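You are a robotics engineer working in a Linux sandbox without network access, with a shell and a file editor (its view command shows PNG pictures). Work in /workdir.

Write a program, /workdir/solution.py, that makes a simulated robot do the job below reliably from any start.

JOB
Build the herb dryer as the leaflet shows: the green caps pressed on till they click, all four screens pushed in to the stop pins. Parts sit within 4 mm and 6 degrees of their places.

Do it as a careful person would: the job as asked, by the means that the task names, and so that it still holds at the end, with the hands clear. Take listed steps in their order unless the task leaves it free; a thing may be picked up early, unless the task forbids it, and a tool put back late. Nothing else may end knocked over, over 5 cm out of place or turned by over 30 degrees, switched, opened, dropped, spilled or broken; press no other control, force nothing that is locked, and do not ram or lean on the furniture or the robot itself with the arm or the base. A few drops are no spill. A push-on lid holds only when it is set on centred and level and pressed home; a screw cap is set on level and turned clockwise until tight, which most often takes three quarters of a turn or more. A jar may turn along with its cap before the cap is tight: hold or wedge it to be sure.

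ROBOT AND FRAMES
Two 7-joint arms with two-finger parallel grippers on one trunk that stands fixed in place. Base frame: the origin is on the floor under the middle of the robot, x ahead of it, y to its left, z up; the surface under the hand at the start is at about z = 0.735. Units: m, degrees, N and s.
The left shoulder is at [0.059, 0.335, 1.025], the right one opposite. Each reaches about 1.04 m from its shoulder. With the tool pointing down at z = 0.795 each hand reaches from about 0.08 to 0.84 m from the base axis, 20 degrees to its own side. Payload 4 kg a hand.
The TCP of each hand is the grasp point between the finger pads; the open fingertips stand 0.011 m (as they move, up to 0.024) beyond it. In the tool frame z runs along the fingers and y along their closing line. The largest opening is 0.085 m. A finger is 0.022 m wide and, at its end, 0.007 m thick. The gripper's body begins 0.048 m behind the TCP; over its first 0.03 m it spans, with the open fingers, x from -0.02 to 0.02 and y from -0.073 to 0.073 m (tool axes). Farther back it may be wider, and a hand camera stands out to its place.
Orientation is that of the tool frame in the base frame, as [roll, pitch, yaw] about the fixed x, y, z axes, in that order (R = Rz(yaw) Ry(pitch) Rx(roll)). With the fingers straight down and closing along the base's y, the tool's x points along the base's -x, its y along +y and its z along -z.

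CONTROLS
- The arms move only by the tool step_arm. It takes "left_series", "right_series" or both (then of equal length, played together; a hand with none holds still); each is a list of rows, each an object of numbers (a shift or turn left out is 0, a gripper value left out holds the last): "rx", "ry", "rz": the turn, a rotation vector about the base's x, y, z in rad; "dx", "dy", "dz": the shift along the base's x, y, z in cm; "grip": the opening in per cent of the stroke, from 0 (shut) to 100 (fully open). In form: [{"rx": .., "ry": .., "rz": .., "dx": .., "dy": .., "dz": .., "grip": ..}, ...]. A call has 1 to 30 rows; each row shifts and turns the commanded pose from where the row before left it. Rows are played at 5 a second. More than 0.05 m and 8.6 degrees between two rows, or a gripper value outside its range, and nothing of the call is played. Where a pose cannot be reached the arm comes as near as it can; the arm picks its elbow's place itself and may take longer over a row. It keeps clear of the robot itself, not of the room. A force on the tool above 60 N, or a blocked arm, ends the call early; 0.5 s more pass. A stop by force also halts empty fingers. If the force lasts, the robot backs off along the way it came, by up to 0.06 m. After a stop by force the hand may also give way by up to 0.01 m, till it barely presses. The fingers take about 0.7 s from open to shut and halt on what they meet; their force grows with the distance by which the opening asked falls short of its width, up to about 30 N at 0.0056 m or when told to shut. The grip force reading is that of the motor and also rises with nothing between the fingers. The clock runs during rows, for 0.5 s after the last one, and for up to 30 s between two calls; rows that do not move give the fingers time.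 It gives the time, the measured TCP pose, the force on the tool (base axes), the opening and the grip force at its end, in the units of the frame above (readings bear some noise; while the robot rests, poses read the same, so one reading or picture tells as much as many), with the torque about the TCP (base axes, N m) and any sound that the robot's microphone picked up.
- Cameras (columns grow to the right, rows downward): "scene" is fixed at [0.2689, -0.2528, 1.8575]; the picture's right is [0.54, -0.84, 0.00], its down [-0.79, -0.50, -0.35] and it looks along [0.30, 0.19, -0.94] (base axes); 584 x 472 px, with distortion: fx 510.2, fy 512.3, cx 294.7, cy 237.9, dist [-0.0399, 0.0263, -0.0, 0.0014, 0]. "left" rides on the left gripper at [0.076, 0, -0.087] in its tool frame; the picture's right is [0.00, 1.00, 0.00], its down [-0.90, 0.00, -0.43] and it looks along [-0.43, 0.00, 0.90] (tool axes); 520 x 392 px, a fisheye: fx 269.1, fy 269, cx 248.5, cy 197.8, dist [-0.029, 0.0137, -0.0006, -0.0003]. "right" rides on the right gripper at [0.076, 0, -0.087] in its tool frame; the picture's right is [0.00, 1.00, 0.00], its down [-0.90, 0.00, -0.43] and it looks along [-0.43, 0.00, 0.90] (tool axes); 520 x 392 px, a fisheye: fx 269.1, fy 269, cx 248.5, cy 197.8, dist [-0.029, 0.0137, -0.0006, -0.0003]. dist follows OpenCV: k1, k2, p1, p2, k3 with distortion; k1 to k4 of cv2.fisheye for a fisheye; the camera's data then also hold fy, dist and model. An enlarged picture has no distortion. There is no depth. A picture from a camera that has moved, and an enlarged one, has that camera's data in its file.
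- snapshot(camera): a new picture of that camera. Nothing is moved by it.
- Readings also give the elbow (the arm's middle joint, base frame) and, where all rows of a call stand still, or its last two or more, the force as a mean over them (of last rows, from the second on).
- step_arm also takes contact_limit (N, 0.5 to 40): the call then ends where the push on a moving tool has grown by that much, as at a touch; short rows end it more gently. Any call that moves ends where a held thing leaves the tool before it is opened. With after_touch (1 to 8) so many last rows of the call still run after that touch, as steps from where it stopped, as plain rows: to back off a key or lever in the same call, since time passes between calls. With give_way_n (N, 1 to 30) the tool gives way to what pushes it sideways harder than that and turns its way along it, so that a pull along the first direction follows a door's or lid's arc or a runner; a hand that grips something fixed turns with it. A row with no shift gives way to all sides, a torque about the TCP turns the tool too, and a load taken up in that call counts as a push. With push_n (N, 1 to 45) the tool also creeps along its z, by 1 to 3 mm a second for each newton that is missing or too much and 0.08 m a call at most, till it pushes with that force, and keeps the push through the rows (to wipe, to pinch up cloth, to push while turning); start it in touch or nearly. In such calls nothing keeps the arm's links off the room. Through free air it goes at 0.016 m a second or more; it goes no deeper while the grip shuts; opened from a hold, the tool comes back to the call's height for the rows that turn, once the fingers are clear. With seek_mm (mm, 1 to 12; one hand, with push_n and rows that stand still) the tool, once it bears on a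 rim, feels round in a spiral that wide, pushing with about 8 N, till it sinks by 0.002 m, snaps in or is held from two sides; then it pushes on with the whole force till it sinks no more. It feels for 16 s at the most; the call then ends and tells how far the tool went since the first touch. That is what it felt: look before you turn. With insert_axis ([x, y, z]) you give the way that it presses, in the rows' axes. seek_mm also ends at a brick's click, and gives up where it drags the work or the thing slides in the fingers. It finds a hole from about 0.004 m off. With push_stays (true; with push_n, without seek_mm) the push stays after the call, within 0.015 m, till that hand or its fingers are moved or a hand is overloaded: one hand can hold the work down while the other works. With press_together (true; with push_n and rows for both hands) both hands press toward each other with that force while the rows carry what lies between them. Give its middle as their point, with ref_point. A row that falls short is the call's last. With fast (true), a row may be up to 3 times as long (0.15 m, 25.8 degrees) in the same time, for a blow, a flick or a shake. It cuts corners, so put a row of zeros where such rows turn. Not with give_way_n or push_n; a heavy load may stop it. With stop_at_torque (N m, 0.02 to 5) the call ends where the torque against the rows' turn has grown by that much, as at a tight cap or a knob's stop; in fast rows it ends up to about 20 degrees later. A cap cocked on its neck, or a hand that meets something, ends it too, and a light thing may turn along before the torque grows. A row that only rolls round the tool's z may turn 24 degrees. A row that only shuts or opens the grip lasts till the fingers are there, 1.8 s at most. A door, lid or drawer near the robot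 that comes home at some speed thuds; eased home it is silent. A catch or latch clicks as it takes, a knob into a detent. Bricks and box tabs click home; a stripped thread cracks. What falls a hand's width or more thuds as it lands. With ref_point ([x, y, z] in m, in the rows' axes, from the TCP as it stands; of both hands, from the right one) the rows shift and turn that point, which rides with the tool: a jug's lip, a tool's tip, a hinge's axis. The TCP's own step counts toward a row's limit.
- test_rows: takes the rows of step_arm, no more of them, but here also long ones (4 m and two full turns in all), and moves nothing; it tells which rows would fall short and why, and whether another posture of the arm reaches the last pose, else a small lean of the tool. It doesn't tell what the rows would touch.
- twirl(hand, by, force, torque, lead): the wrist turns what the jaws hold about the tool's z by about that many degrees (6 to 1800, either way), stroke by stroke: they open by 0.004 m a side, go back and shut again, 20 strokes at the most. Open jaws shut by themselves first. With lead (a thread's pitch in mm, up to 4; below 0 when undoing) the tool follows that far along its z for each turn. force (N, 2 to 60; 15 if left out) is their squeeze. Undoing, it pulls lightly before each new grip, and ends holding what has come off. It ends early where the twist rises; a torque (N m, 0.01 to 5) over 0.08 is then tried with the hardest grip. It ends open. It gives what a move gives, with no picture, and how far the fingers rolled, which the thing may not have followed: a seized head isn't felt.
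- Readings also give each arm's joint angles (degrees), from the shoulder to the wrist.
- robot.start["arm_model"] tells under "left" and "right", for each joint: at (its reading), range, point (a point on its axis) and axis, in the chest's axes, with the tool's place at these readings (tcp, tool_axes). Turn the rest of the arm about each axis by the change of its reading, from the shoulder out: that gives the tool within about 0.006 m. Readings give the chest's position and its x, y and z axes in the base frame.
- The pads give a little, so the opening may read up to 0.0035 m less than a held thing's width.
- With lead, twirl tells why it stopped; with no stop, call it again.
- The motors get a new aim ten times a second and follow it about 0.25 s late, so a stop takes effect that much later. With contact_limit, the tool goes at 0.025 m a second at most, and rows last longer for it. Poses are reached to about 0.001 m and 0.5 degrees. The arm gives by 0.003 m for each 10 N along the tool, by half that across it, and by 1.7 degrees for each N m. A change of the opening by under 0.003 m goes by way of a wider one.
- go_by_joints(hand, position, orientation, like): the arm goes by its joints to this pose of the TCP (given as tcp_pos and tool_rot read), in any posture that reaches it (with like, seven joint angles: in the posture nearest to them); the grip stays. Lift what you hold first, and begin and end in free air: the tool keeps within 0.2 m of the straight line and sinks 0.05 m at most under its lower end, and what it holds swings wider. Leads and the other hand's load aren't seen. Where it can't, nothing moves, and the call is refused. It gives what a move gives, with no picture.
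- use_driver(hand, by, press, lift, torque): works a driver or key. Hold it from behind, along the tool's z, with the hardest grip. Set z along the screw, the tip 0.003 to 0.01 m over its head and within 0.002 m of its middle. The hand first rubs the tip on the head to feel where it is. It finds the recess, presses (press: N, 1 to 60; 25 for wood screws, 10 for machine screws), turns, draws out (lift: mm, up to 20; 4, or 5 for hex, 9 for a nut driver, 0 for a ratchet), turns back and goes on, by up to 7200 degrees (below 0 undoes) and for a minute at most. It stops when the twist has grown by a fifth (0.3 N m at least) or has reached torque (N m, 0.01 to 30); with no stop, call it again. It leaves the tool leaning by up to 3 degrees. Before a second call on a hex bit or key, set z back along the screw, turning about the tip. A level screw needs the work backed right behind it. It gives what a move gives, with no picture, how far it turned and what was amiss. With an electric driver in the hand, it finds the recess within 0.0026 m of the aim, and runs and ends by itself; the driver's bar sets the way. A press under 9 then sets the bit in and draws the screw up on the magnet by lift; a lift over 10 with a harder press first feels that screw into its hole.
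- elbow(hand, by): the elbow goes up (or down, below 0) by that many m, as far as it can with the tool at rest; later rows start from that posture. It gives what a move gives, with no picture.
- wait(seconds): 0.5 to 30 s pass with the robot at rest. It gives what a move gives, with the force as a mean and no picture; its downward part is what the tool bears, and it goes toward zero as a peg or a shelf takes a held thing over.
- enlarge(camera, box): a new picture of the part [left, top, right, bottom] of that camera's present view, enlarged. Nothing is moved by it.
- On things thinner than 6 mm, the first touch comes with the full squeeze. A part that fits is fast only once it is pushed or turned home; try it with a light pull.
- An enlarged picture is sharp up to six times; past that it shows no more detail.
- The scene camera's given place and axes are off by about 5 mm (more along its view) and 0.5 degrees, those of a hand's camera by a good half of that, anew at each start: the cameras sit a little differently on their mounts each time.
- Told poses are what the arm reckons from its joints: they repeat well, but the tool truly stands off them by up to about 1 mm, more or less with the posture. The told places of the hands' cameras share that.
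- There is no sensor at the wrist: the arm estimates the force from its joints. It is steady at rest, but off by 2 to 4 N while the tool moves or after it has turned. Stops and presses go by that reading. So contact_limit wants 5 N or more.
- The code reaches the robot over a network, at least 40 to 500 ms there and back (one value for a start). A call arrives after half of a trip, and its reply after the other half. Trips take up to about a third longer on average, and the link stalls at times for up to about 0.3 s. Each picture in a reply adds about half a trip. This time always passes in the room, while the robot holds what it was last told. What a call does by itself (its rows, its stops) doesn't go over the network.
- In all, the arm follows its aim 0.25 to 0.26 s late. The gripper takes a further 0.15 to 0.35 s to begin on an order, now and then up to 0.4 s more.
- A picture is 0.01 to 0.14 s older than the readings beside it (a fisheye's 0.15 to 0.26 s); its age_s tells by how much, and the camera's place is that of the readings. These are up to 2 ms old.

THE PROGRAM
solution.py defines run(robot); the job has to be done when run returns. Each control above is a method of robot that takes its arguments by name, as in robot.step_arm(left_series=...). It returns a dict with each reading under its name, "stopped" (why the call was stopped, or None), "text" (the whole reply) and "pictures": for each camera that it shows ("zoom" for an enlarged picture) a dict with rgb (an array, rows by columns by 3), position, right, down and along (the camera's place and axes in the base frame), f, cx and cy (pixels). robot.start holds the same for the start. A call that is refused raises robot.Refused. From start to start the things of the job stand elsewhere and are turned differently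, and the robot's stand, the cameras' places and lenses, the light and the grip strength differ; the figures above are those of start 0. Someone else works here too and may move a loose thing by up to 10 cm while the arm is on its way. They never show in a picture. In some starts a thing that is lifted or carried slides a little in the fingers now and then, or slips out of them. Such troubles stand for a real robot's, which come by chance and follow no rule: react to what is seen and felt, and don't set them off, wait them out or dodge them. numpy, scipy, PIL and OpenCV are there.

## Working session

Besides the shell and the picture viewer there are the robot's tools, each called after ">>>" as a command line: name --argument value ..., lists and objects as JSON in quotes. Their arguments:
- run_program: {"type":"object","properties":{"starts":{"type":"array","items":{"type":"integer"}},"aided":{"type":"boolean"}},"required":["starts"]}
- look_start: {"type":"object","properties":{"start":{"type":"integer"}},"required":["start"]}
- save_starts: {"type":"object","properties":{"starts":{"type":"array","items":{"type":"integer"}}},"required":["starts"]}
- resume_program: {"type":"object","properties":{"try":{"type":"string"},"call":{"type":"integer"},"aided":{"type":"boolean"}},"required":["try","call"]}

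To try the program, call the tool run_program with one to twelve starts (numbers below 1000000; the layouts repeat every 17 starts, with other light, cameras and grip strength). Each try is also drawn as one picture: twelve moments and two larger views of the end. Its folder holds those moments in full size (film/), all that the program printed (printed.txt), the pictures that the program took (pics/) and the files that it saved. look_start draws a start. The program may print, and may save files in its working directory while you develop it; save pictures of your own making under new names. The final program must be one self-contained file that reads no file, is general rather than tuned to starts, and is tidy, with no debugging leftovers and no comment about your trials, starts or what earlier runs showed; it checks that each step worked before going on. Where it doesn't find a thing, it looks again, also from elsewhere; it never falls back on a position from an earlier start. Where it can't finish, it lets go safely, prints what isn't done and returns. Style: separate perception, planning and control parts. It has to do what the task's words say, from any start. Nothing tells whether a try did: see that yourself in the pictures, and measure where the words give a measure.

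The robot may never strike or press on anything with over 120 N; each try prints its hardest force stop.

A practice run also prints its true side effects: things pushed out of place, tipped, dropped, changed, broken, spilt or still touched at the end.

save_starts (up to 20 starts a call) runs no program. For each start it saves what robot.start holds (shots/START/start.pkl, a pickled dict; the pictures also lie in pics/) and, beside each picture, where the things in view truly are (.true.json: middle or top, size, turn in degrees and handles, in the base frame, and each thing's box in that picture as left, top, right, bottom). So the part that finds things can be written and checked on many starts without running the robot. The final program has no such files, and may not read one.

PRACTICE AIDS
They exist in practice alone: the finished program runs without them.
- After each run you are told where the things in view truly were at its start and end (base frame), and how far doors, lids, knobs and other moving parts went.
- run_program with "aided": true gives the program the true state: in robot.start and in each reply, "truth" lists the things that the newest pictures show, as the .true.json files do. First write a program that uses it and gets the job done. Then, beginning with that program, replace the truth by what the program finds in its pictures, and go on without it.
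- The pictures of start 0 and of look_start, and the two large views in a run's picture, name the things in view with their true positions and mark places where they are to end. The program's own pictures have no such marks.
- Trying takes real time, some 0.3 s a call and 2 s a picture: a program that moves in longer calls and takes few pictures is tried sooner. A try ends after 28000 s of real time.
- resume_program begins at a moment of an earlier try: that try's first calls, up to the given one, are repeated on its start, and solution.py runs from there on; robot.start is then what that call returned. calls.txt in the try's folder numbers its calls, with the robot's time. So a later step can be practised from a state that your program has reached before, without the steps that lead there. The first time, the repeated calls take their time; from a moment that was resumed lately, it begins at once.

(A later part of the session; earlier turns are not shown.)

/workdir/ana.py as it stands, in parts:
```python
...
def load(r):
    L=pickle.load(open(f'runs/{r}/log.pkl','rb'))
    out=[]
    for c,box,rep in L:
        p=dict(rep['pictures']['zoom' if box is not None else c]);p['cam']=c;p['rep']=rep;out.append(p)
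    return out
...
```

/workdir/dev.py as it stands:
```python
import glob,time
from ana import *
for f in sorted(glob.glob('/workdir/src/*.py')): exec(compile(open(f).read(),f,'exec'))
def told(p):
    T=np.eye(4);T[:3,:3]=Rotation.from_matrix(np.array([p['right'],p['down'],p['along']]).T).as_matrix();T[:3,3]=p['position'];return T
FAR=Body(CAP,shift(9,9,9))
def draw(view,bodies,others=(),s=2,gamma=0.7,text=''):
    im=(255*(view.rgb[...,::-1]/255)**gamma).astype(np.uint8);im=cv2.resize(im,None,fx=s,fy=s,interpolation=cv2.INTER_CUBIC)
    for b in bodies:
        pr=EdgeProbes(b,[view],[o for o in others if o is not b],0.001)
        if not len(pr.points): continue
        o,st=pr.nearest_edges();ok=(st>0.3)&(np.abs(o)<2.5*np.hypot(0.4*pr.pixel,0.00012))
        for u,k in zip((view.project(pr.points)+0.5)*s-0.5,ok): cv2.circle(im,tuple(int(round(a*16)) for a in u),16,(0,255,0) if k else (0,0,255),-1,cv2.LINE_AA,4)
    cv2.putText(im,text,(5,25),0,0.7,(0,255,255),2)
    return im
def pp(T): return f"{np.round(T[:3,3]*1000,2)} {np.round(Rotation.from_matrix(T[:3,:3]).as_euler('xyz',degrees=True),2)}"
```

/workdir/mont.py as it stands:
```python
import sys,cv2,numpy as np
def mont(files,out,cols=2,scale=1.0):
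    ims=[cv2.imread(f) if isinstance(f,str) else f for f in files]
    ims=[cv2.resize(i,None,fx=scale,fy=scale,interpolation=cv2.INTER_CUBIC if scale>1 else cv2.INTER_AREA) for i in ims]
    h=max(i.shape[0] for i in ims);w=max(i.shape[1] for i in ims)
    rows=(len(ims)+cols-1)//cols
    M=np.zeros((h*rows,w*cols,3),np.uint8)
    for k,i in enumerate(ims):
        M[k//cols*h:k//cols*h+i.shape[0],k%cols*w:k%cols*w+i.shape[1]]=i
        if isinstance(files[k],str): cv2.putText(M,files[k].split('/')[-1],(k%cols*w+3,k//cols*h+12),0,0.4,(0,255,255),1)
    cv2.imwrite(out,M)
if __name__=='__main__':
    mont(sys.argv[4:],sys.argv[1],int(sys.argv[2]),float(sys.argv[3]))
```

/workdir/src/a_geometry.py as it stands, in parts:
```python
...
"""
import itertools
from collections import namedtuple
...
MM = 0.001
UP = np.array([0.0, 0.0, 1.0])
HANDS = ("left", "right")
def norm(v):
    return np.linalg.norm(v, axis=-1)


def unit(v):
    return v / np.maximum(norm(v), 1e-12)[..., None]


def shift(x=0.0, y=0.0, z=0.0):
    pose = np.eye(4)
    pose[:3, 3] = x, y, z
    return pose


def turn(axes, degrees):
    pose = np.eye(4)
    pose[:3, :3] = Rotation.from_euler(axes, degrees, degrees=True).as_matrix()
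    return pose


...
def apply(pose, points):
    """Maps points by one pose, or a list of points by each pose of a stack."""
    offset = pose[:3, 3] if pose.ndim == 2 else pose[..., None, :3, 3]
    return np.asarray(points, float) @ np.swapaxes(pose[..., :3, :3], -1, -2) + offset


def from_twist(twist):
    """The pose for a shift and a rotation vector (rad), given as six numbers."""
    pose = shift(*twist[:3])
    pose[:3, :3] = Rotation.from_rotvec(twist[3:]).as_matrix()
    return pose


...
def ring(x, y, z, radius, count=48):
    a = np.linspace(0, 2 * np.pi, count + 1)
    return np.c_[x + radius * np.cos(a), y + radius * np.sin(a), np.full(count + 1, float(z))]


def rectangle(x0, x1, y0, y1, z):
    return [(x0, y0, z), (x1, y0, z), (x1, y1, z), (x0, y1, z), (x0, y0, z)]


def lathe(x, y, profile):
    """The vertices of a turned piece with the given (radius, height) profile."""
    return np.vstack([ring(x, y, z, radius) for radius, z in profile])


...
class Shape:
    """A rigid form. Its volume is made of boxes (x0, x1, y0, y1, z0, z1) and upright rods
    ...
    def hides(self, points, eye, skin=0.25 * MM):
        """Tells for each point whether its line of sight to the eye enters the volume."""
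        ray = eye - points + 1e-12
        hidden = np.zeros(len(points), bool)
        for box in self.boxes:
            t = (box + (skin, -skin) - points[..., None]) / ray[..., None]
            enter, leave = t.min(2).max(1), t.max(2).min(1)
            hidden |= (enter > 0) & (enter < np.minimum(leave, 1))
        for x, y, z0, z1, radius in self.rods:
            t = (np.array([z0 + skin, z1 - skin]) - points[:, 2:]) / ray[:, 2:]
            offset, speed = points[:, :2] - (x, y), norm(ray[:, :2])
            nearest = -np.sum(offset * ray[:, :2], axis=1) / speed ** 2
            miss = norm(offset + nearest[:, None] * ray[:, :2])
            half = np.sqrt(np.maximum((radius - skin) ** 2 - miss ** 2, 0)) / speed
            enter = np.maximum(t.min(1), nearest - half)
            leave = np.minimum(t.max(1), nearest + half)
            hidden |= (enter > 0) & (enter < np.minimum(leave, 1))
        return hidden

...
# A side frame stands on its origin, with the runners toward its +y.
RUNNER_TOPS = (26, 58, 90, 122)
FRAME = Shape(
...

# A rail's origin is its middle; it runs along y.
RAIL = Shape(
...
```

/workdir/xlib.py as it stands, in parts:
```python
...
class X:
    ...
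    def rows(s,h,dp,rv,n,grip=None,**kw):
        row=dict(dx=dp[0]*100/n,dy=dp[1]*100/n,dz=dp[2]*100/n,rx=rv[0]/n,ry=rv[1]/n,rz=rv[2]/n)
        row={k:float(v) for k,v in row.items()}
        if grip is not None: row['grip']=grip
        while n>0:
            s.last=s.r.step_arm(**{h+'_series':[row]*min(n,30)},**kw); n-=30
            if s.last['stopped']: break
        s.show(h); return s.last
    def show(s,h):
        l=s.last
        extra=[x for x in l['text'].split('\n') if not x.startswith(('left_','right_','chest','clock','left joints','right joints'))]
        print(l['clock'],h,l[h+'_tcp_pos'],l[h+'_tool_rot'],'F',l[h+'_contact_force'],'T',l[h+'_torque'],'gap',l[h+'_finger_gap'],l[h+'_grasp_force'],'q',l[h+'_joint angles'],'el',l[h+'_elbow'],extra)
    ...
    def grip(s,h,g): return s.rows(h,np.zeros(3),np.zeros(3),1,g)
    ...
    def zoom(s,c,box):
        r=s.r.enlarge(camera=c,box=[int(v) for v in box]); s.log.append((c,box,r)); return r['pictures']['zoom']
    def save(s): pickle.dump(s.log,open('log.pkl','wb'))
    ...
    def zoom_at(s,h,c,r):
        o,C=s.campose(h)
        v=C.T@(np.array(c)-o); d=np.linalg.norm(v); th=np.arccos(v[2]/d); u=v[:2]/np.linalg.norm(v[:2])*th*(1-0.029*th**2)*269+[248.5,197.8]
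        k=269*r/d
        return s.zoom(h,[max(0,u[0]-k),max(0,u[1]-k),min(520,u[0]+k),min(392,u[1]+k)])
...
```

View /workdir/pics/a.png

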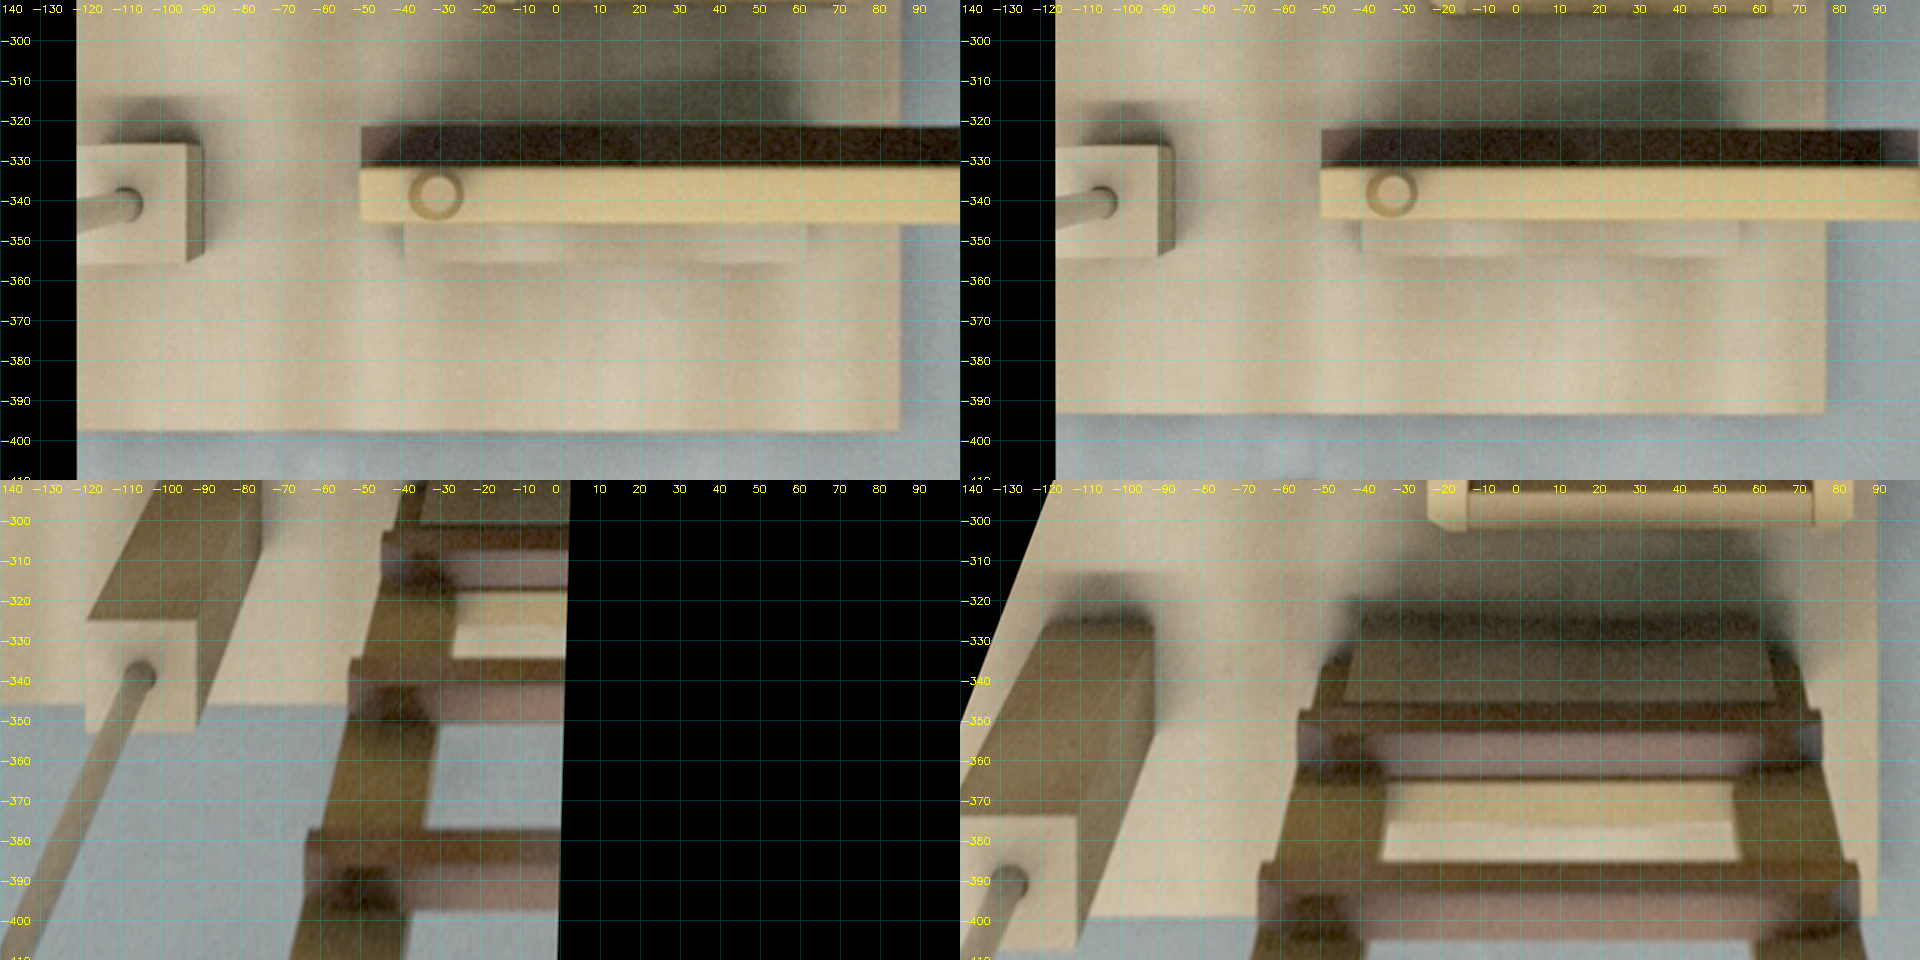

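```bash
cd /workdir; cat > t4.py <<'E'
from dev import *
import json
def pj(p,X):
    C=np.array([p['right'],p['down'],p['along']]);v=(X-p['position'])@C.T
    x,y=v[...,0]/v[...,2],v[...,1]/v[...,2];r=x*x+y*y;k=p['dist'];d=1+k[0]*r+k[1]*r*r
    return np.stack([p['f']*x*d+p['cx'],p['fy']*y*d+p['cy']],-1).astype(np.float32)
ims=[]
for s in (0,1,2,4,7,9,10,13,14):
    st=pickle.load(open(f'shots/{s}/start.pkl','rb'));p=st['pictures']['scene']
    b=[t for t in json.load(open(f'shots/{s}/pics/000_scene.true.json'))['things'] if t['name']=='dryer base'][0]['centre']
    Y,Xx=np.meshgrid(np.arange(0.8,-0.8,-0.0025),np.arange(0.7,-0.6,-0.0025))
    m=pj(p,np.stack([Xx+b[0],Y+b[1],Xx*0+0.735],-1));im=cv2.remap(p['rgb'][...,::-1].copy(),m[...,0],m[...,1],cv2.INTER_LINEAR)
    g=im.copy();g[::40]=255;g[:,::40]=255;g[280]=(0,0,255);g[:,320]=(0,0,255);ims.append(cv2.addWeighted(im,0.75,g,0.25,20))
mont(ims,'pics/b.png',3)
# leaflet corners by triangulation across starts, relative to the base
obs={0:[(359,57),(540,163),(313,168),(461,265)],1:[(411,58),(572,117),(352,176),(488,260)],4:[(437,550-472),(575,623-472),(373,652-472),(473,752-472)],14:[(995-584,587-472),(1139-584,673-472),(932-584,692-472),(1034-584,805-472)],13:[(404,554-472),(529,655-472),(343,651-472),(437,762-472)]}
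for k in range(4):
    A=np.zeros((3,3));bb=np.zeros(3);R=[]
    for s,o in obs.items():
        p=pickle.load(open(f'shots/{s}/start.pkl','rb'))['pictures']['scene']
        b=np.array([t for t in json.load(open(f'shots/{s}/pics/000_scene.true.json'))['things'] if t['name']=='dryer base'][0]['centre']);b[2]=0
        d=unit(p['along']+p['right']*(o[k][0]-p['cx'])/p['f']+p['down']*(o[k][1]-p['cy'])/p['fy']);M=np.eye(3)-np.outer(d,d);A+=M;bb+=M@(p['position']-b);R.append((M,p['position']-b))
    X=np.linalg.solve(A,bb);print(X,[round(norm(M@(X-o)),3) for M,o in R])
E
python3 t4.py
```

```text
[0.293  0.0956 1.036 ] [np.float64(0.006), np.float64(0.061), np.float64(0.043), np.float64(0.037), np.float64(0.021)]
[ 0.3112 -0.2955  1.0429] [np.float64(0.035), np.float64(0.072), np.float64(0.034), np.float64(0.031), np.float64(0.057)]
[0.1693 0.1049 0.7803] [np.float64(0.007), np.float64(0.054), np.float64(0.034), np.float64(0.035), np.float64(0.013)]
[ 0.1986 -0.2927  0.7896] [np.float64(0.061), np.float64(0.062), np.float64(0.025), np.float64(0.026), np.float64(0.073)]
```

View /workdir/pics/b.png

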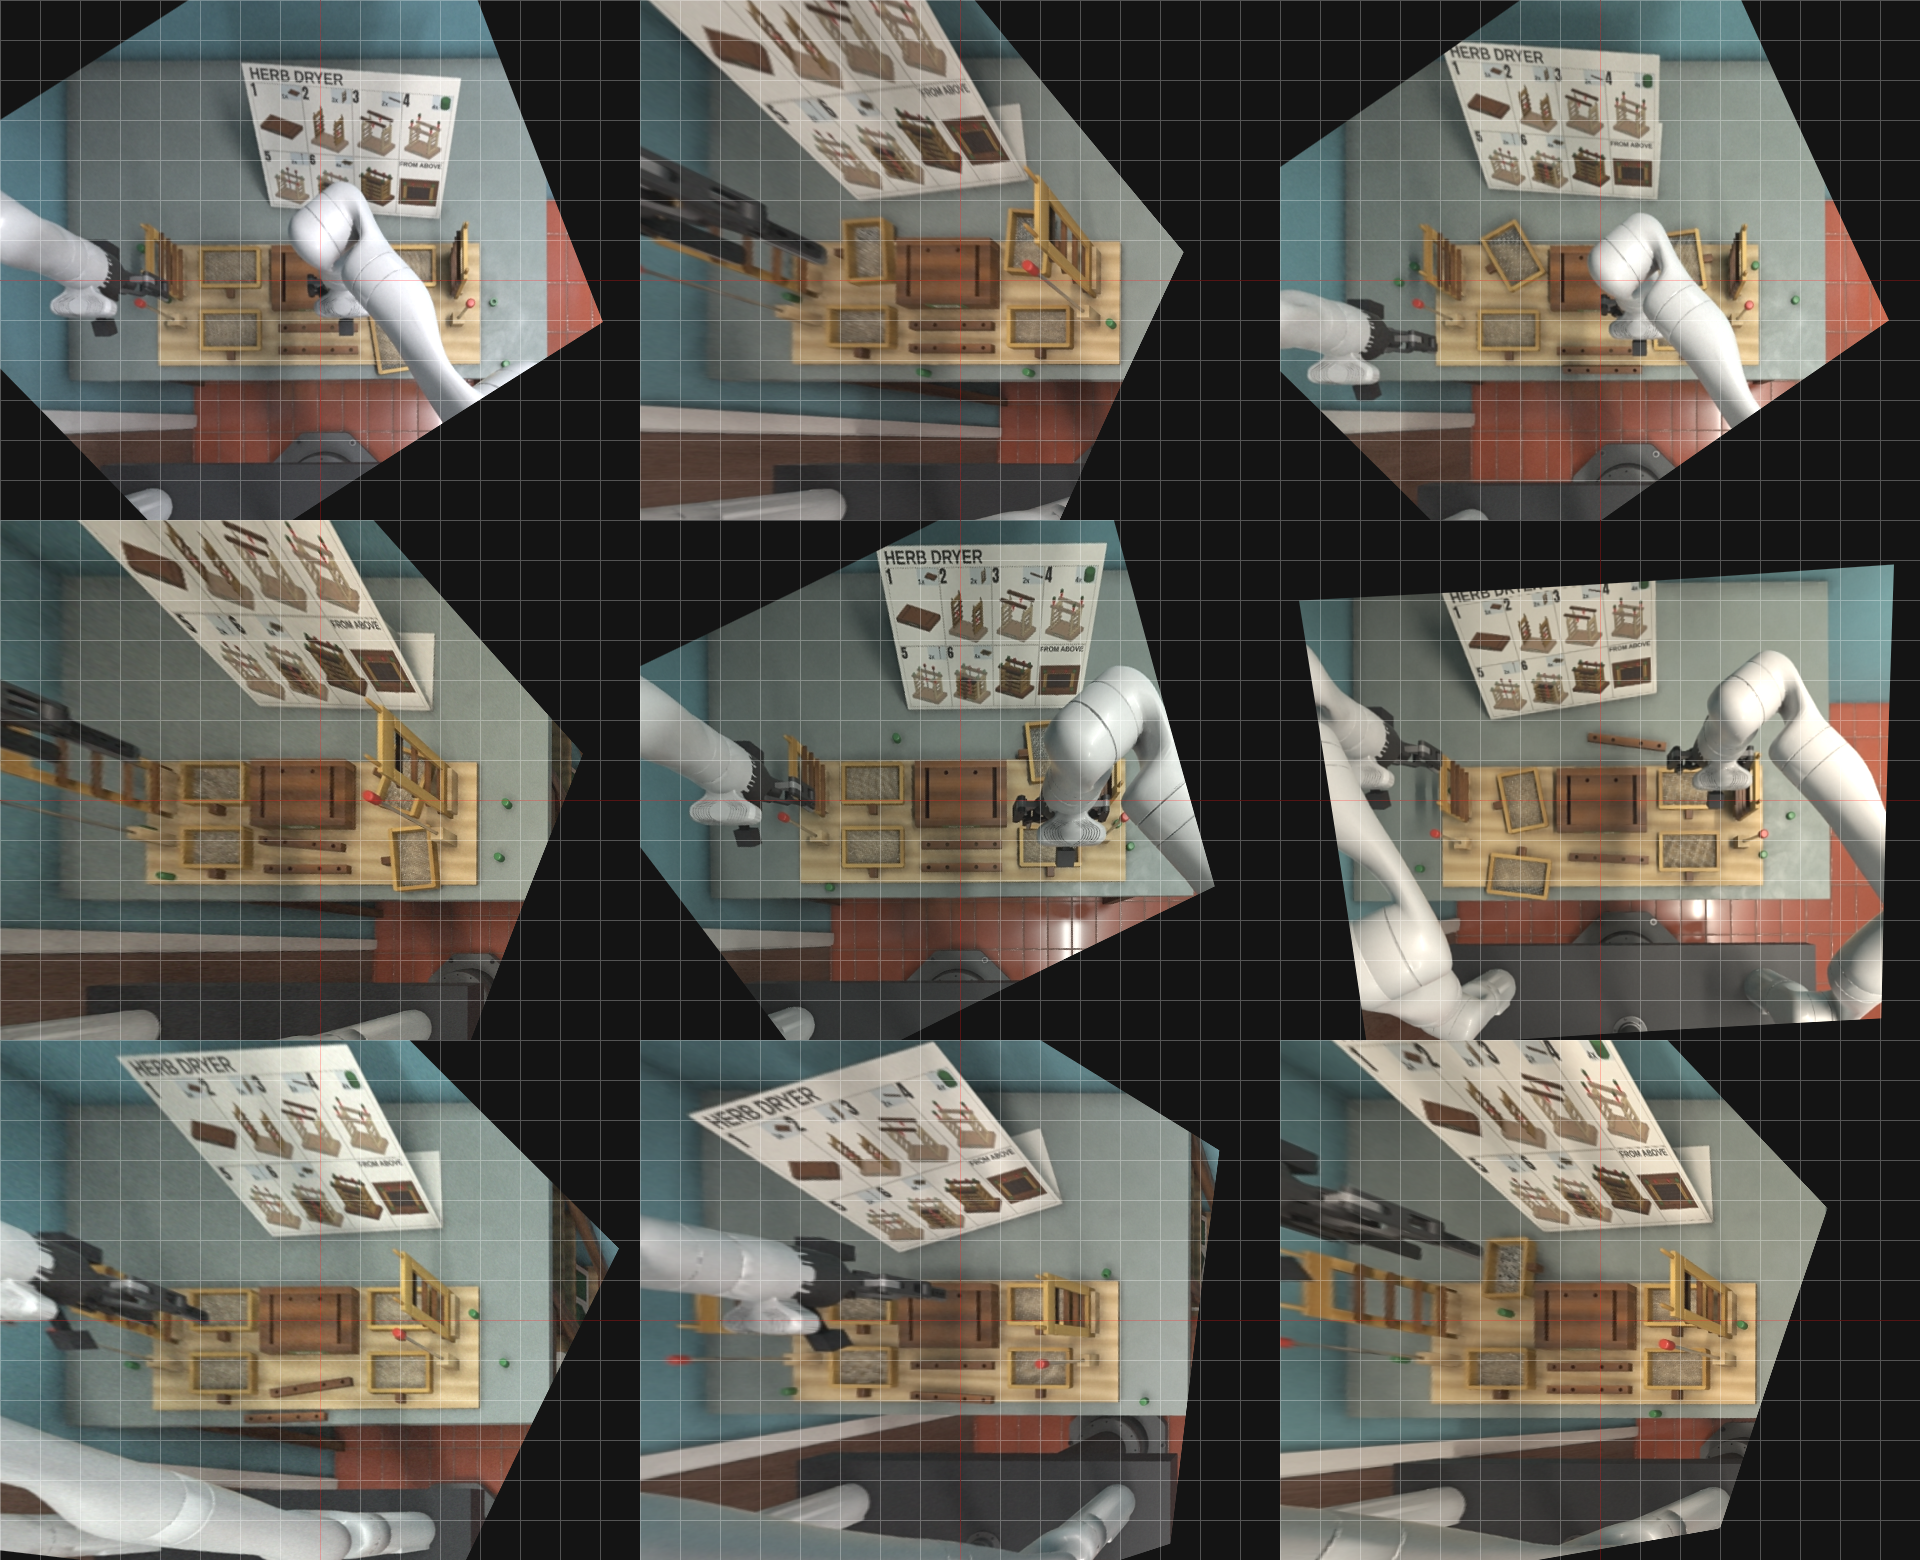

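```bash
cd /workdir; python3 - <<'E'
s=open('src/a_geometry.py').read()
a=s.index('RUNNER_TOPS = ');b=s.index("# A rail's origin")
s=s[:a]+'''RUNNER_TOPS = (27.5, 59.5, 91.5, 123.5)
FRAME = Shape(
    "side frame",
    boxes=[(-60, 60, -4.5, 4.5, 0, 29), (-60, 60, -4.5, 4.5, 143, 164.7),
           (-60, -38.2, -4.5, 4.5, 0, 164.7), (38.2, 60, -4.5, 4.5, 0, 164.7)]
    + [(-x, x, 4, 13.5, z - 6, z - drop) for z in RUNNER_TOPS for x, drop in ((60, 3), (52, 0))],
    rods=[(x, 0, 164, 186, 4) for x in (-48.2, 48.2)],
    edges=[[(-x, y, z0), (-x, y, z1), (x, y, z1), (x, y, z0), (-x, y, z0)]
           for y in (-4.45, 4.45) for x, z0, z1 in ((60, 0, 164.7), (38.2, 29, 143))]
    + [[(x, -4.5, z), (x, 4.5, z)] for x in (-60, 60) for z in (0, 164.7)]
    + [rectangle(-60, 60, 4.5, 13.5, z - 6) for z in RUNNER_TOPS]
    + [[(-60, 13.5, z - 6), (-60, 13.5, z - 3), (-52, 13.5, z), (52, 13.5, z), (60, 13.5, z - 3),
        (60, 13.5, z - 6)] for z in RUNNER_TOPS]
    + [[(-60, 13.5, z - 3), (-60, 4.5, z - 3), (-52, 4.5, z), (52, 4.5, z), (60, 4.5, z - 3),
        (60, 13.5, z - 3)] for z in RUNNER_TOPS]
    + [ring(x, 0, 187, 2.5) for x in (-48.2, 48.2)],
    rounds=[lathe(x, 0, [(4, 164.8), (4, 184.7), (2.5, 187)]) for x in (-48.2, 48.2)])

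'''+s[b:]
s=s.replace("(enter > 0) & (enter < np.minimum(leave, 1))","(enter > 0) & (enter < leave) & (leave < 1)")
s=s.replace("71)","72)")
s+='''

def fingertip(gap):
    """How far the fingertips stand beyond the TCP at this opening."""
    return np.sqrt(0.05715 ** 2 - (gap / 2 - 0.005) ** 2) - 0.033


@functools.lru_cache(maxsize=None)
def gripper_shape(gap_mm):
    """The hand with its cameras and the wrist, in the tool frame."""
    half, tip = gap_mm / 2, fingertip(gap_mm * MM) / MM
    finger = [(11, half, half + 7, tip - 38, tip), (11, half + 6, half + 14, tip - 38, tip - 6),
              (18, half, half + 31, tip - 52, tip - 32),
              (19, min(half, 14), max(half + 32, 56), -50, tip - 50)]
    return Shape(
        "gripper",
        boxes=[(-x, x, *sorted((side * y0, side * y1)), z0, z1)
               for side in (-1, 1) for x, y0, y1, z0, z1 in finger]
        + [(-20, 20, -73, 73, -95, -48), (60, 98, -15, 15, -116, -76), (35, 62, -8, 8, -125, -100),
           (35, 80, -48, 48, -162, -128), (-57, -32, -15, 15, -120, -77)],
        rods=[(0, 0, -270, -88, 38)])


def gripper(gap):
    return gripper_shape(int(round(np.clip(gap / MM, 0, 85))))
'''
s=s.replace("import itertools","import functools\nimport itertools")
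open('src/a_geometry.py','w').write(s)
E
cat > src/d_kin.py <<'E'


# ======================================================================================
# Planning
# ======================================================================================

def rotations(axis, angles):
    """A stack of rotation matrices about one axis."""
    flat = Rotation.from_euler(axis, np.reshape(angles, (-1, 1)), degrees=True).as_matrix()
    return flat.reshape(*np.shape(angles), 3, 3)


def zyz_angles(r, sign):
    """The angles of three joints that turn about z, y and z, with the given sign of the bend."""
    return np.degrees(np.stack([np.arctan2(sign * r[..., 1, 2], sign * r[..., 0, 2]),
                                sign * np.arccos(np.clip(r[..., 2, 2], -1, 1)),
                                np.arctan2(sign * r[..., 2, 1], -sign * r[..., 2, 0])], axis=-1))


def triad(z, y):
    x = unit(np.cross(y, z))
    return np.stack(np.broadcast_arrays(x, np.cross(unit(z), x), unit(z)), axis=-1)


class Kinematics:
    """One arm: a ball-jointed shoulder, an elbow and a ball-jointed wrist."""

    SWIVELS = np.radians(np.arange(-80, 81, 10))

    def __init__(self, model, chest):
        unbend, axes, points = np.eye(4), [], []
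        for axis, point, angle in zip(model["axis"], np.array(model["point"]), model["at"]):
            axes.append(unbend[:3, :3] @ axis)
            points.append(apply(unbend, point))
            back = from_twist(np.r_[0, 0, 0, -np.radians(angle) * unit(np.array(axis))])
            unbend = unbend @ shift(*point) @ back @ shift(*-point)
        self.signs = np.sign(np.sum(axes, axis=1))
        self.limits = np.array(model["range"], float)
        self.shoulder = points[1] + chest
        self.upper_arm, self.forearm = points[3] - points[1], points[5] - points[3]
        self.hand_length = norm(apply(unbend, model["tcp"]) - points[5])
        self.tool_axes = np.round(unbend[:3, :3] @ np.array(model["tool_axes"]).T)

    def forward(self, joints):
        """The tool's pose, the elbow and the wrist for one posture or a stack of them."""
        links = list(itertools.accumulate(
            (rotations(axis, joints[..., k] * self.signs[k]) for k, axis in enumerate("zyzyzyz")),
            np.matmul))
        elbow = self.shoulder + links[2] @ self.upper_arm
        wrist = elbow + links[3] @ self.forearm
        tool = np.zeros(joints.shape[:-1] + (4, 4)) + np.eye(4)
        tool[..., :3, :3] = links[6] @ self.tool_axes
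        tool[..., :3, 3] = wrist + self.hand_length * tool[..., :3, 2]
        return tool, elbow, wrist

    def inverse(self, tools):
        """All sampled postures for each tool pose, and how many degrees each has to spare."""
        span = tools[:, :3, 3] - self.hand_length * tools[:, :3, 2] - self.shoulder
        lengths = norm(self.upper_arm) ** 2 + norm(self.forearm) ** 2
        cosine = (norm(span) ** 2 - lengths) / (2 * self.upper_arm[2] * self.forearm[2])
        bend = np.degrees(np.arccos(np.clip(cosine, -1, 1)))
        elbow = rotations("y", bend)
        folded = triad(self.upper_arm + elbow @ self.forearm, np.array([0.0, 1.0, 0.0]))
        level = unit(np.cross(UP, span))
        hinge = (level[:, None] * np.cos(self.SWIVELS)[:, None]
                 + np.cross(unit(span), level)[:, None] * np.sin(self.SWIVELS)[:, None])
        shoulder = triad(span[:, None], hinge) @ np.swapaxes(folded, 1, 2)[:, None]
        wrist = (np.swapaxes(shoulder @ elbow[:, None], 2, 3)
                 @ (tools[:, :3, :3] @ self.tool_axes.T)[:, None])
        bends = np.broadcast_to(bend[:, None, None], shoulder.shape[:2] + (1,))
        forward = np.where(shoulder[..., 0, 2] - shoulder[..., 2, 0] > 0, 1, -1)
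        joints = self.signs * np.concatenate([
            np.concatenate([zyz_angles(shoulder, forward), bends, zyz_angles(wrist, sign)], axis=-1)
            for sign in (1, -1)], axis=1)
        return joints, self.spare(joints)

    def spare(self, joints):
        """The least distance of any joint from its stop, or of the elbow from being straight."""
        room = np.minimum(joints - self.limits[:, 0], self.limits[:, 1] - joints)
        return np.minimum(room.min(-1), joints[..., 3] / 2 - 10)
E
cat > e3.py <<'E'
def run(robot):
    x=X(robot);st=robot.start
    K={h:Kinematics(st['arm_model'][h],np.array(st['chest position'])) for h in HANDS}
    def jump(h,T,sw=8):
        q,sp=K[h].inverse(T[None]);q=q[0,sw];print('want',pp(T),q.round(1),sp[0,sw])
        x.last=robot.go_by_joints(hand=h,position=T[:3,3].tolist(),orientation=Rotation.from_matrix(T[:3,:3]).as_euler('xyz',degrees=True).tolist(),like=q.tolist());x.show(h)
    def pp(T): return f"{np.round(T[:3,3],4)} {np.round(Rotation.from_matrix(T[:3,:3]).as_euler('xyz',degrees=True),2)}"
    def go(h,T,**kw):
        print('want',pp(T));x.go(h,T[:3,3],T[:3,:3],**kw)
    DN=turn('y',180)
    h='right'
    F=shift(0.6307,-0.4236,0.744)@turn('x',-1.28)
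    G=shift(0,0,0.140)@turn('y',-15)@DN@shift(0,0,-0.024)
    jump(h,shift(0,0,0.09)@F@G);x.zoom_at(h,apply(F,[0,0,0.1]),0.11)
    jump(h,shift(0,0,0.09)@F@G,10)
    jump(h,shift(0,0,0.08)@F@G,8)
    go(h,F@G,grip=40,step=0.015);go(h,F@G)
    x.grip(h,0);x.zoom(h,[110,20,390,300])
    go(h,shift(0,0,0.07)@F@G,step=0.01);x.zoom(h,[110,20,390,300])
    S=shift(0.6201,-0.0836-0.081,0.769)
    jump(h,shift(0,0,0.05)@S@G)
    jump('left',shift(0.43,-0.02,0.90)@turn('z',-35)@turn('y',-45)@DN)
    x.zoom_at('left',apply(S,[0,0,0.12]),0.13);x.zoom_at('left',apply(S,[-0.05,0,0.055]),0.03)
    for k in range(4): go(h,shift(0,0,0.006)@S@G,step=0.01)
    x.zoom(h,[110,20,390,300]);x.zoom_at(h,apply(S,[-0.055,0,0.0]),0.04)
    x.zoom_at('left',apply(S,[-0.05,0,0.0]),0.03)
    go(h,shift(0,0,-0.026)@S@G,step=0.002,contact_limit=8)
    x.zoom_at('left',apply(S,[-0.05,0,0.0]),0.03)
    x.rows(h,np.zeros(3),np.zeros(3),3,push_n=10,seek_mm=3,insert_axis=[0,0,-1])
    x.zoom_at('left',apply(S,[-0.05,0,0.0]),0.03)
    x.rows(h,np.array([0,0,0.003]),np.zeros(3),2)
    x.grip(h,40);x.rows(h,np.array([0,0,0.07]),np.zeros(3),5)
    x.zoom(h,[110,20,390,300]);x.zoom_at('left',apply(S,[0,0,0.08]),0.13)
    x.save()
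E
cat src/*.py xlib.py e3.py > solution.py
```

```text
(no output)
```

>>> run_program --starts '[0]' --aided true

```text
start 0: the program ran to its end; ended at 120 s after 30 calls; force stops 0; side effects: none; picture: runs/006_start0/film.png
truly, at the start (base frame, m): side frame middle [0.631, 0.25, 0.837], turned -90.0 degrees; top rail middle [0.501, -0.084, 0.75], turned -90.0 degrees; stop pin middle [0.517, 0.257, 0.839], turned -90.0 degrees; side frame middle [0.631, -0.417, 0.837], turned 90.0 degrees; top rail middle [0.446, -0.084, 0.75], turned -90.0 degrees; stop pin middle [0.515, -0.425, 0.839], turned -90.0 degrees; gauze screen middle [0.484, 0.131, 0.752], turned -90.0 degrees; gauze screen middle [0.468, -0.283, 0.752], turned 9.0 degrees; gauze screen middle [0.638, 0.131, 0.752], turned -90.0 degrees; gauze screen middle [0.638, -0.299, 0.752], turned -90.0 degrees; green cap middle [0.574, 0.289, 0.753], turned 154.0 degrees; green cap middle [0.563, -0.517, 0.744], turned 58.0 degrees; green cap middle [0.703, 0.354, 0.744], turned 142.0 degrees; green cap middle [0.41, -0.546, 0.744], turned -94.0 degrees; dryer work board middle [0.561, -0.084, 0.762], turned -90.0 degrees; dryer base middle [0.621, -0.084, 0.757], turned -90.0 degrees
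truly, at the end (base frame, m): side frame middle [0.631, 0.25, 0.837], turned -90.0 degrees; top rail middle [0.501, -0.084, 0.75], turned -90.0 degrees; stop pin middle [0.517, 0.257, 0.839], turned -90.0 degrees; side frame middle [0.616, -0.158, 0.855], turned 90.0 degrees; top rail middle [0.446, -0.084, 0.75], turned -90.0 degrees; stop pin middle [0.515, -0.425, 0.839], turned -90.0 degrees; gauze screen middle [0.484, 0.131, 0.752], turned -90.0 degrees; gauze screen middle [0.468, -0.283, 0.752], turned 9.0 degrees; gauze screen middle [0.638, 0.131, 0.752], turned -90.0 degrees; gauze screen middle [0.638, -0.299, 0.752], turned -90.0 degrees; green cap middle [0.574, 0.289, 0.753], turned 154.0 degrees; green cap middle [0.563, -0.517, 0.744], turned 58.0 degrees; green cap middle [0.703, 0.354, 0.744], turned 142.0 degrees; green cap middle [0.41, -0.546, 0.744], turned -94.0 degrees; dryer work board middle [0.561, -0.084, 0.762], turned -90.0 degrees; dryer base middle [0.621, -0.084, 0.757], turned -90.0 degrees
]
want [ 0.43 -0.02  0.9 ] [180.  45. 145.] [ 48.4  24.5  -0.9 132.2 153.2  23.2  15.1] 12.773981755465655
86.0 left [0.4296, -0.0202, 0.9002] [179.9, 45.1, 144.9] F [4.8, -1.6, -0.7] T [0.16, 0.58, -0.2] gap 0.0852 0.0 q [46.6, 24.4, -3.9, 132.9, 150.3, 24.4, 17.9] el [0.183, 0.208, 1.4078] []
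want [ 0.6139 -0.1646  0.9382] [180.  15. 180.]
88.6 right [0.6134, -0.1644, 0.9382] [-180.0, 15.1, 180.0] F [-1.3, 0.3, -1.5] T [-0.12, -0.03, -0.06] gap 0.0087 30.1 q [18.0, 32.0, -2.0, 85.6, 8.1, 48.5, 155.9] el [0.273, -0.267, 1.3821] []
want [ 0.6139 -0.1646  0.9382] [180.  15. 180.]
89.6 right [0.6143, -0.1648, 0.9381] [-180.0, 15.1, 180.0] F [-0.2, 0.4, 0.3] T [-0.26, 0.17, -0.01] gap 0.0087 29.5 q [18.8, 32.0, -0.4, 85.5, 6.9, 48.5, 157.0] el [0.273, -0.2629, 1.3819] []
want [ 0.6139 -0.1646  0.9382] [180.  15. 180.]
90.6 right [0.6141, -0.1647, 0.938] [-180.0, 15.1, 180.0] F [-0.2, -0.6, -0.3] T [-0.06, 0.09, -0.01] gap 0.0087 29.7 q [18.8, 31.9, -0.4, 85.5, 6.9, 48.4, 156.9] el [0.272, -0.2631, 1.382] []
want [ 0.6139 -0.1646  0.9382] [180.  15. 180.]
91.6 right [0.6134, -0.1644, 0.9382] [-179.7, 14.7, -179.9] F [-1.0, 0.5, -0.6] T [-0.02, 0.0, -0.02] gap 0.0087 30.1 q [19.0, 32.2, -0.4, 84.9, 7.0, 49.3, 156.8] el [0.2739, -0.2621, 1.3811] []
want [ 0.6139 -0.1646  0.9062] [180.  15. 180.]
95.5 right [0.6149, -0.1643, 0.9311] [179.8, 14.7, -179.8] F [-0.7, 0.2, -0.5] T [-0.16, -0.1, 0.0] gap 0.0087 29.5 q [18.2, 32.6, -1.1, 85.6, 6.8, 47.9, 157.2] el [0.2771, -0.2638, 1.3792] ["stopped in row 9 (right hand): the force on the tool changed by as much as was asked; the commanded pose now lies on the row's line, as far along as the tool got"]
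113.3 right [0.6153, -0.1653, 0.9238] [179.3, 15.6, 178.7] F [4.7, 0.8, 7.7] T [0.1, -0.21, 0.29] gap 0.0093 29.5 q [17.6, 32.7, -2.0, 87.3, 8.3, 45.4, 154.6] el [0.278, -0.2659, 1.3792] ['the right tool went since the first touch: [0.0, -0.0009, -0.007]']
115.0 right [0.6145, -0.1658, 0.9242] [179.5, 15.8, 179.1] F [3.1, 0.5, 5.0] T [0.15, -0.42, 0.05] gap 0.0087 29.9 q [17.6, 32.5, -2.2, 87.7, 8.5, 45.1, 154.6] el [0.2769, -0.2671, 1.38] []
117.0 right [0.6145, -0.1659, 0.9242] [179.4, 15.8, 179.1] F [-1.5, -0.5, 0.7] T [-0.03, -0.21, -0.05] gap 0.0339 0.1 q [17.5, 32.5, -2.3, 87.7, 8.5, 45.1, 154.7] el [0.2769, -0.2671, 1.38] []
118.8 right [0.611, -0.1668, 0.9903] [-180.0, 15.0, 179.3] F [-0.3, 0.4, 0.2] T [-0.06, -0.09, -0.06] gap 0.0339 0.1 q [16.8, 28.9, -3.6, 80.5, 8.3, 56.8, 155.8] el [0.256, -0.2761, 1.3931] []
```

```bash
cd /workdir; R=$(ls -d runs/* | tail -1); cat $R/printed.txt | sed 's/ el \[[^]]*\]//'; python3 mont.py pics/a.png 4 0.95 $(ls $R/pics/*.png | grep -v 000_)
```

```text
want [ 0.6245 -0.42    0.9971] [-178.67   15.   -179.66] [ -10.4   27.4   -0.7   81.7   -1.2   56.  -169.5] 5.486283000103185
16.4 right [0.6241, -0.4202, 0.9971] [-178.8, 14.9, -179.5] F [1.3, 0.9, -1.1] T [-0.05, 0.23, -0.17] gap 0.0852 0.1 q [-8.1, 27.5, 3.1, 81.4, -3.7, 56.4, -167.4] []
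want [ 0.6245 -0.42    0.9971] [-178.67   15.   -179.66] [-31.8  31.1 -36.1  81.7  21.8  58.4 173.1] 1.9302917095569967
34.9 right [0.6243, -0.4204, 0.997] [-178.9, 14.9, 180.0] F [-1.1, 0.6, 1.0] T [-0.08, 0.04, -0.06] gap 0.0852 0.1 q [-32.9, 32.9, -38.7, 80.2, 24.0, 59.5, 171.6] []
want [ 0.6245 -0.42    0.9871] [-178.67   15.   -179.66] [ -10.4   27.8   -0.7   82.8   -1.2   54.3 -169.5] 5.542083569668961
52.9 right [0.6243, -0.4205, 0.9874] [-178.7, 14.9, -179.6] F [2.0, 1.8, 0.5] T [-0.24, 0.46, -0.22] gap 0.0852 0.1 q [-7.7, 27.9, 3.6, 82.6, -4.0, 54.7, -167.2] []
want [ 0.6245 -0.42    0.9071] [-178.67   15.   -179.66]
54.9 right [0.6242, -0.42, 0.9063] [-178.7, 14.8, -179.6] F [1.9, 0.2, -0.1] T [0.13, 0.41, 0.0] gap 0.0339 0.0 q [-4.4, 33.0, 8.7, 90.5, -9.5, 42.4, -162.5] []
want [ 0.6245 -0.42    0.9071] [-178.67   15.   -179.66]
56.1 right [0.6246, -0.4195, 0.9075] [-178.6, 15.2, -179.6] F [0.5, 1.3, 0.3] T [-0.23, 0.17, 0.01] gap 0.0339 0.1 q [-4.2, 32.7, 8.8, 90.8, -9.5, 41.9, -162.5] []
57.7 right [0.6247, -0.4194, 0.9075] [-178.6, 15.2, -179.6] F [-0.1, 1.4, 0.0] T [-0.24, 0.07, 0.03] gap 0.0087 29.6 q [-4.2, 32.7, 8.7, 90.8, -9.5, 41.9, -162.5] []
want [ 0.6245 -0.42    0.9771] [-178.67   15.   -179.66]
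60.4 right [0.6246, -0.4199, 0.9765] [-178.6, 15.2, -179.6] F [0.8, 1.2, -0.4] T [-0.31, 0.16, -0.08] gap 0.0087 29.6 q [-3.1, 28.4, 10.7, 84.3, -8.6, 52.8, -163.7] []
want [ 0.6139 -0.1646  0.9822] [180.  15. 180.] [ 18.7  29.7  -0.6  80.6   6.3  55.6 157.9] 17.080726991568184
78.1 right [0.6141, -0.1646, 0.9823] [-180.0, 15.1, 180.0] F [-1.1, 0.4, 0.2] T [-0.11, 0.0, -0.11] gap 0.0087 29.8 q [18.0, 29.5, -1.8, 81.0, 7.2, 55.4, 157.2] []
want [ 0.43 -0.02  0.9 ] [180.  45. 145.] [ 48.4  24.5  -0.9 132.2 153.2  23.2  15.1] 12.773981755465655
86.0 left [0.4296, -0.0202, 0.9002] [179.9, 45.1, 144.9] F [4.8, -1.6, -0.7] T [0.16, 0.58, -0.2] gap 0.0852 0.0 q [46.6, 24.4, -3.9, 132.9, 150.3, 24.4, 17.9] []
want [ 0.6139 -0.1646  0.9382] [180.  15. 180.]
88.6 right [0.6134, -0.1644, 0.9382] [-180.0, 15.1, 180.0] F [-1.3, 0.3, -1.5] T [-0.12, -0.03, -0.06] gap 0.0087 30.1 q [18.0, 32.0, -2.0, 85.6, 8.1, 48.5, 155.9] []
want [ 0.6139 -0.1646  0.9382] [180.  15. 180.]
89.6 right [0.6143, -0.1648, 0.9381] [-180.0, 15.1, 180.0] F [-0.2, 0.4, 0.3] T [-0.26, 0.17, -0.01] gap 0.0087 29.5 q [18.8, 32.0, -0.4, 85.5, 6.9, 48.5, 157.0] []
want [ 0.6139 -0.1646  0.9382] [180.  15. 180.]
90.6 right [0.6141, -0.1647, 0.938] [-180.0, 15.1, 180.0] F [-0.2, -0.6, -0.3] T [-0.06, 0.09, -0.01] gap 0.0087 29.7 q [18.8, 31.9, -0.4, 85.5, 6.9, 48.4, 156.9] []
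want [ 0.6139 -0.1646  0.9382] [180.  15. 180.]
91.6 right [0.6134, -0.1644, 0.9382] [-179.7, 14.7, -179.9] F [-1.0, 0.5, -0.6] T [-0.02, 0.0, -0.02] gap 0.0087 30.1 q [19.0, 32.2, -0.4, 84.9, 7.0, 49.3, 156.8] []
want [ 0.6139 -0.1646  0.9062] [180.  15. 180.]
95.5 right [0.6149, -0.1643, 0.9311] [179.8, 14.7, -179.8] F [-0.7, 0.2, -0.5] T [-0.16, -0.1, 0.0] gap 0.0087 29.5 q [18.2, 32.6, -1.1, 85.6, 6.8, 47.9, 157.2] ["stopped in row 9 (right hand): the force on the tool changed by as much as was asked; the commanded pose now lies on the row's line, as far along as the tool got"]
113.3 right [0.6153, -0.1653, 0.9238] [179.3, 15.6, 178.7] F [4.7, 0.8, 7.7] T [0.1, -0.21, 0.29] gap 0.0093 29.5 q [17.6, 32.7, -2.0, 87.3, 8.3, 45.4, 154.6] ['the right tool went since the first touch: [0.0, -0.0009, -0.007]']
115.0 right [0.6145, -0.1658, 0.9242] [179.5, 15.8, 179.1] F [3.1, 0.5, 5.0] T [0.15, -0.42, 0.05] gap 0.0087 29.9 q [17.6, 32.5, -2.2, 87.7, 8.5, 45.1, 154.6] []
117.0 right [0.6145, -0.1659, 0.9242] [179.4, 15.8, 179.1] F [-1.5, -0.5, 0.7] T [-0.03, -0.21, -0.05] gap 0.0339 0.1 q [17.5, 32.5, -2.3, 87.7, 8.5, 45.1, 154.7] []
118.8 right [0.611, -0.1668, 0.9903] [-180.0, 15.0, 179.3] F [-0.3, 0.4, 0.2] T [-0.06, -0.09, -0.06] gap 0.0339 0.1 q [16.8, 28.9, -3.6, 80.5, 8.3, 56.8, 155.8] []
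```

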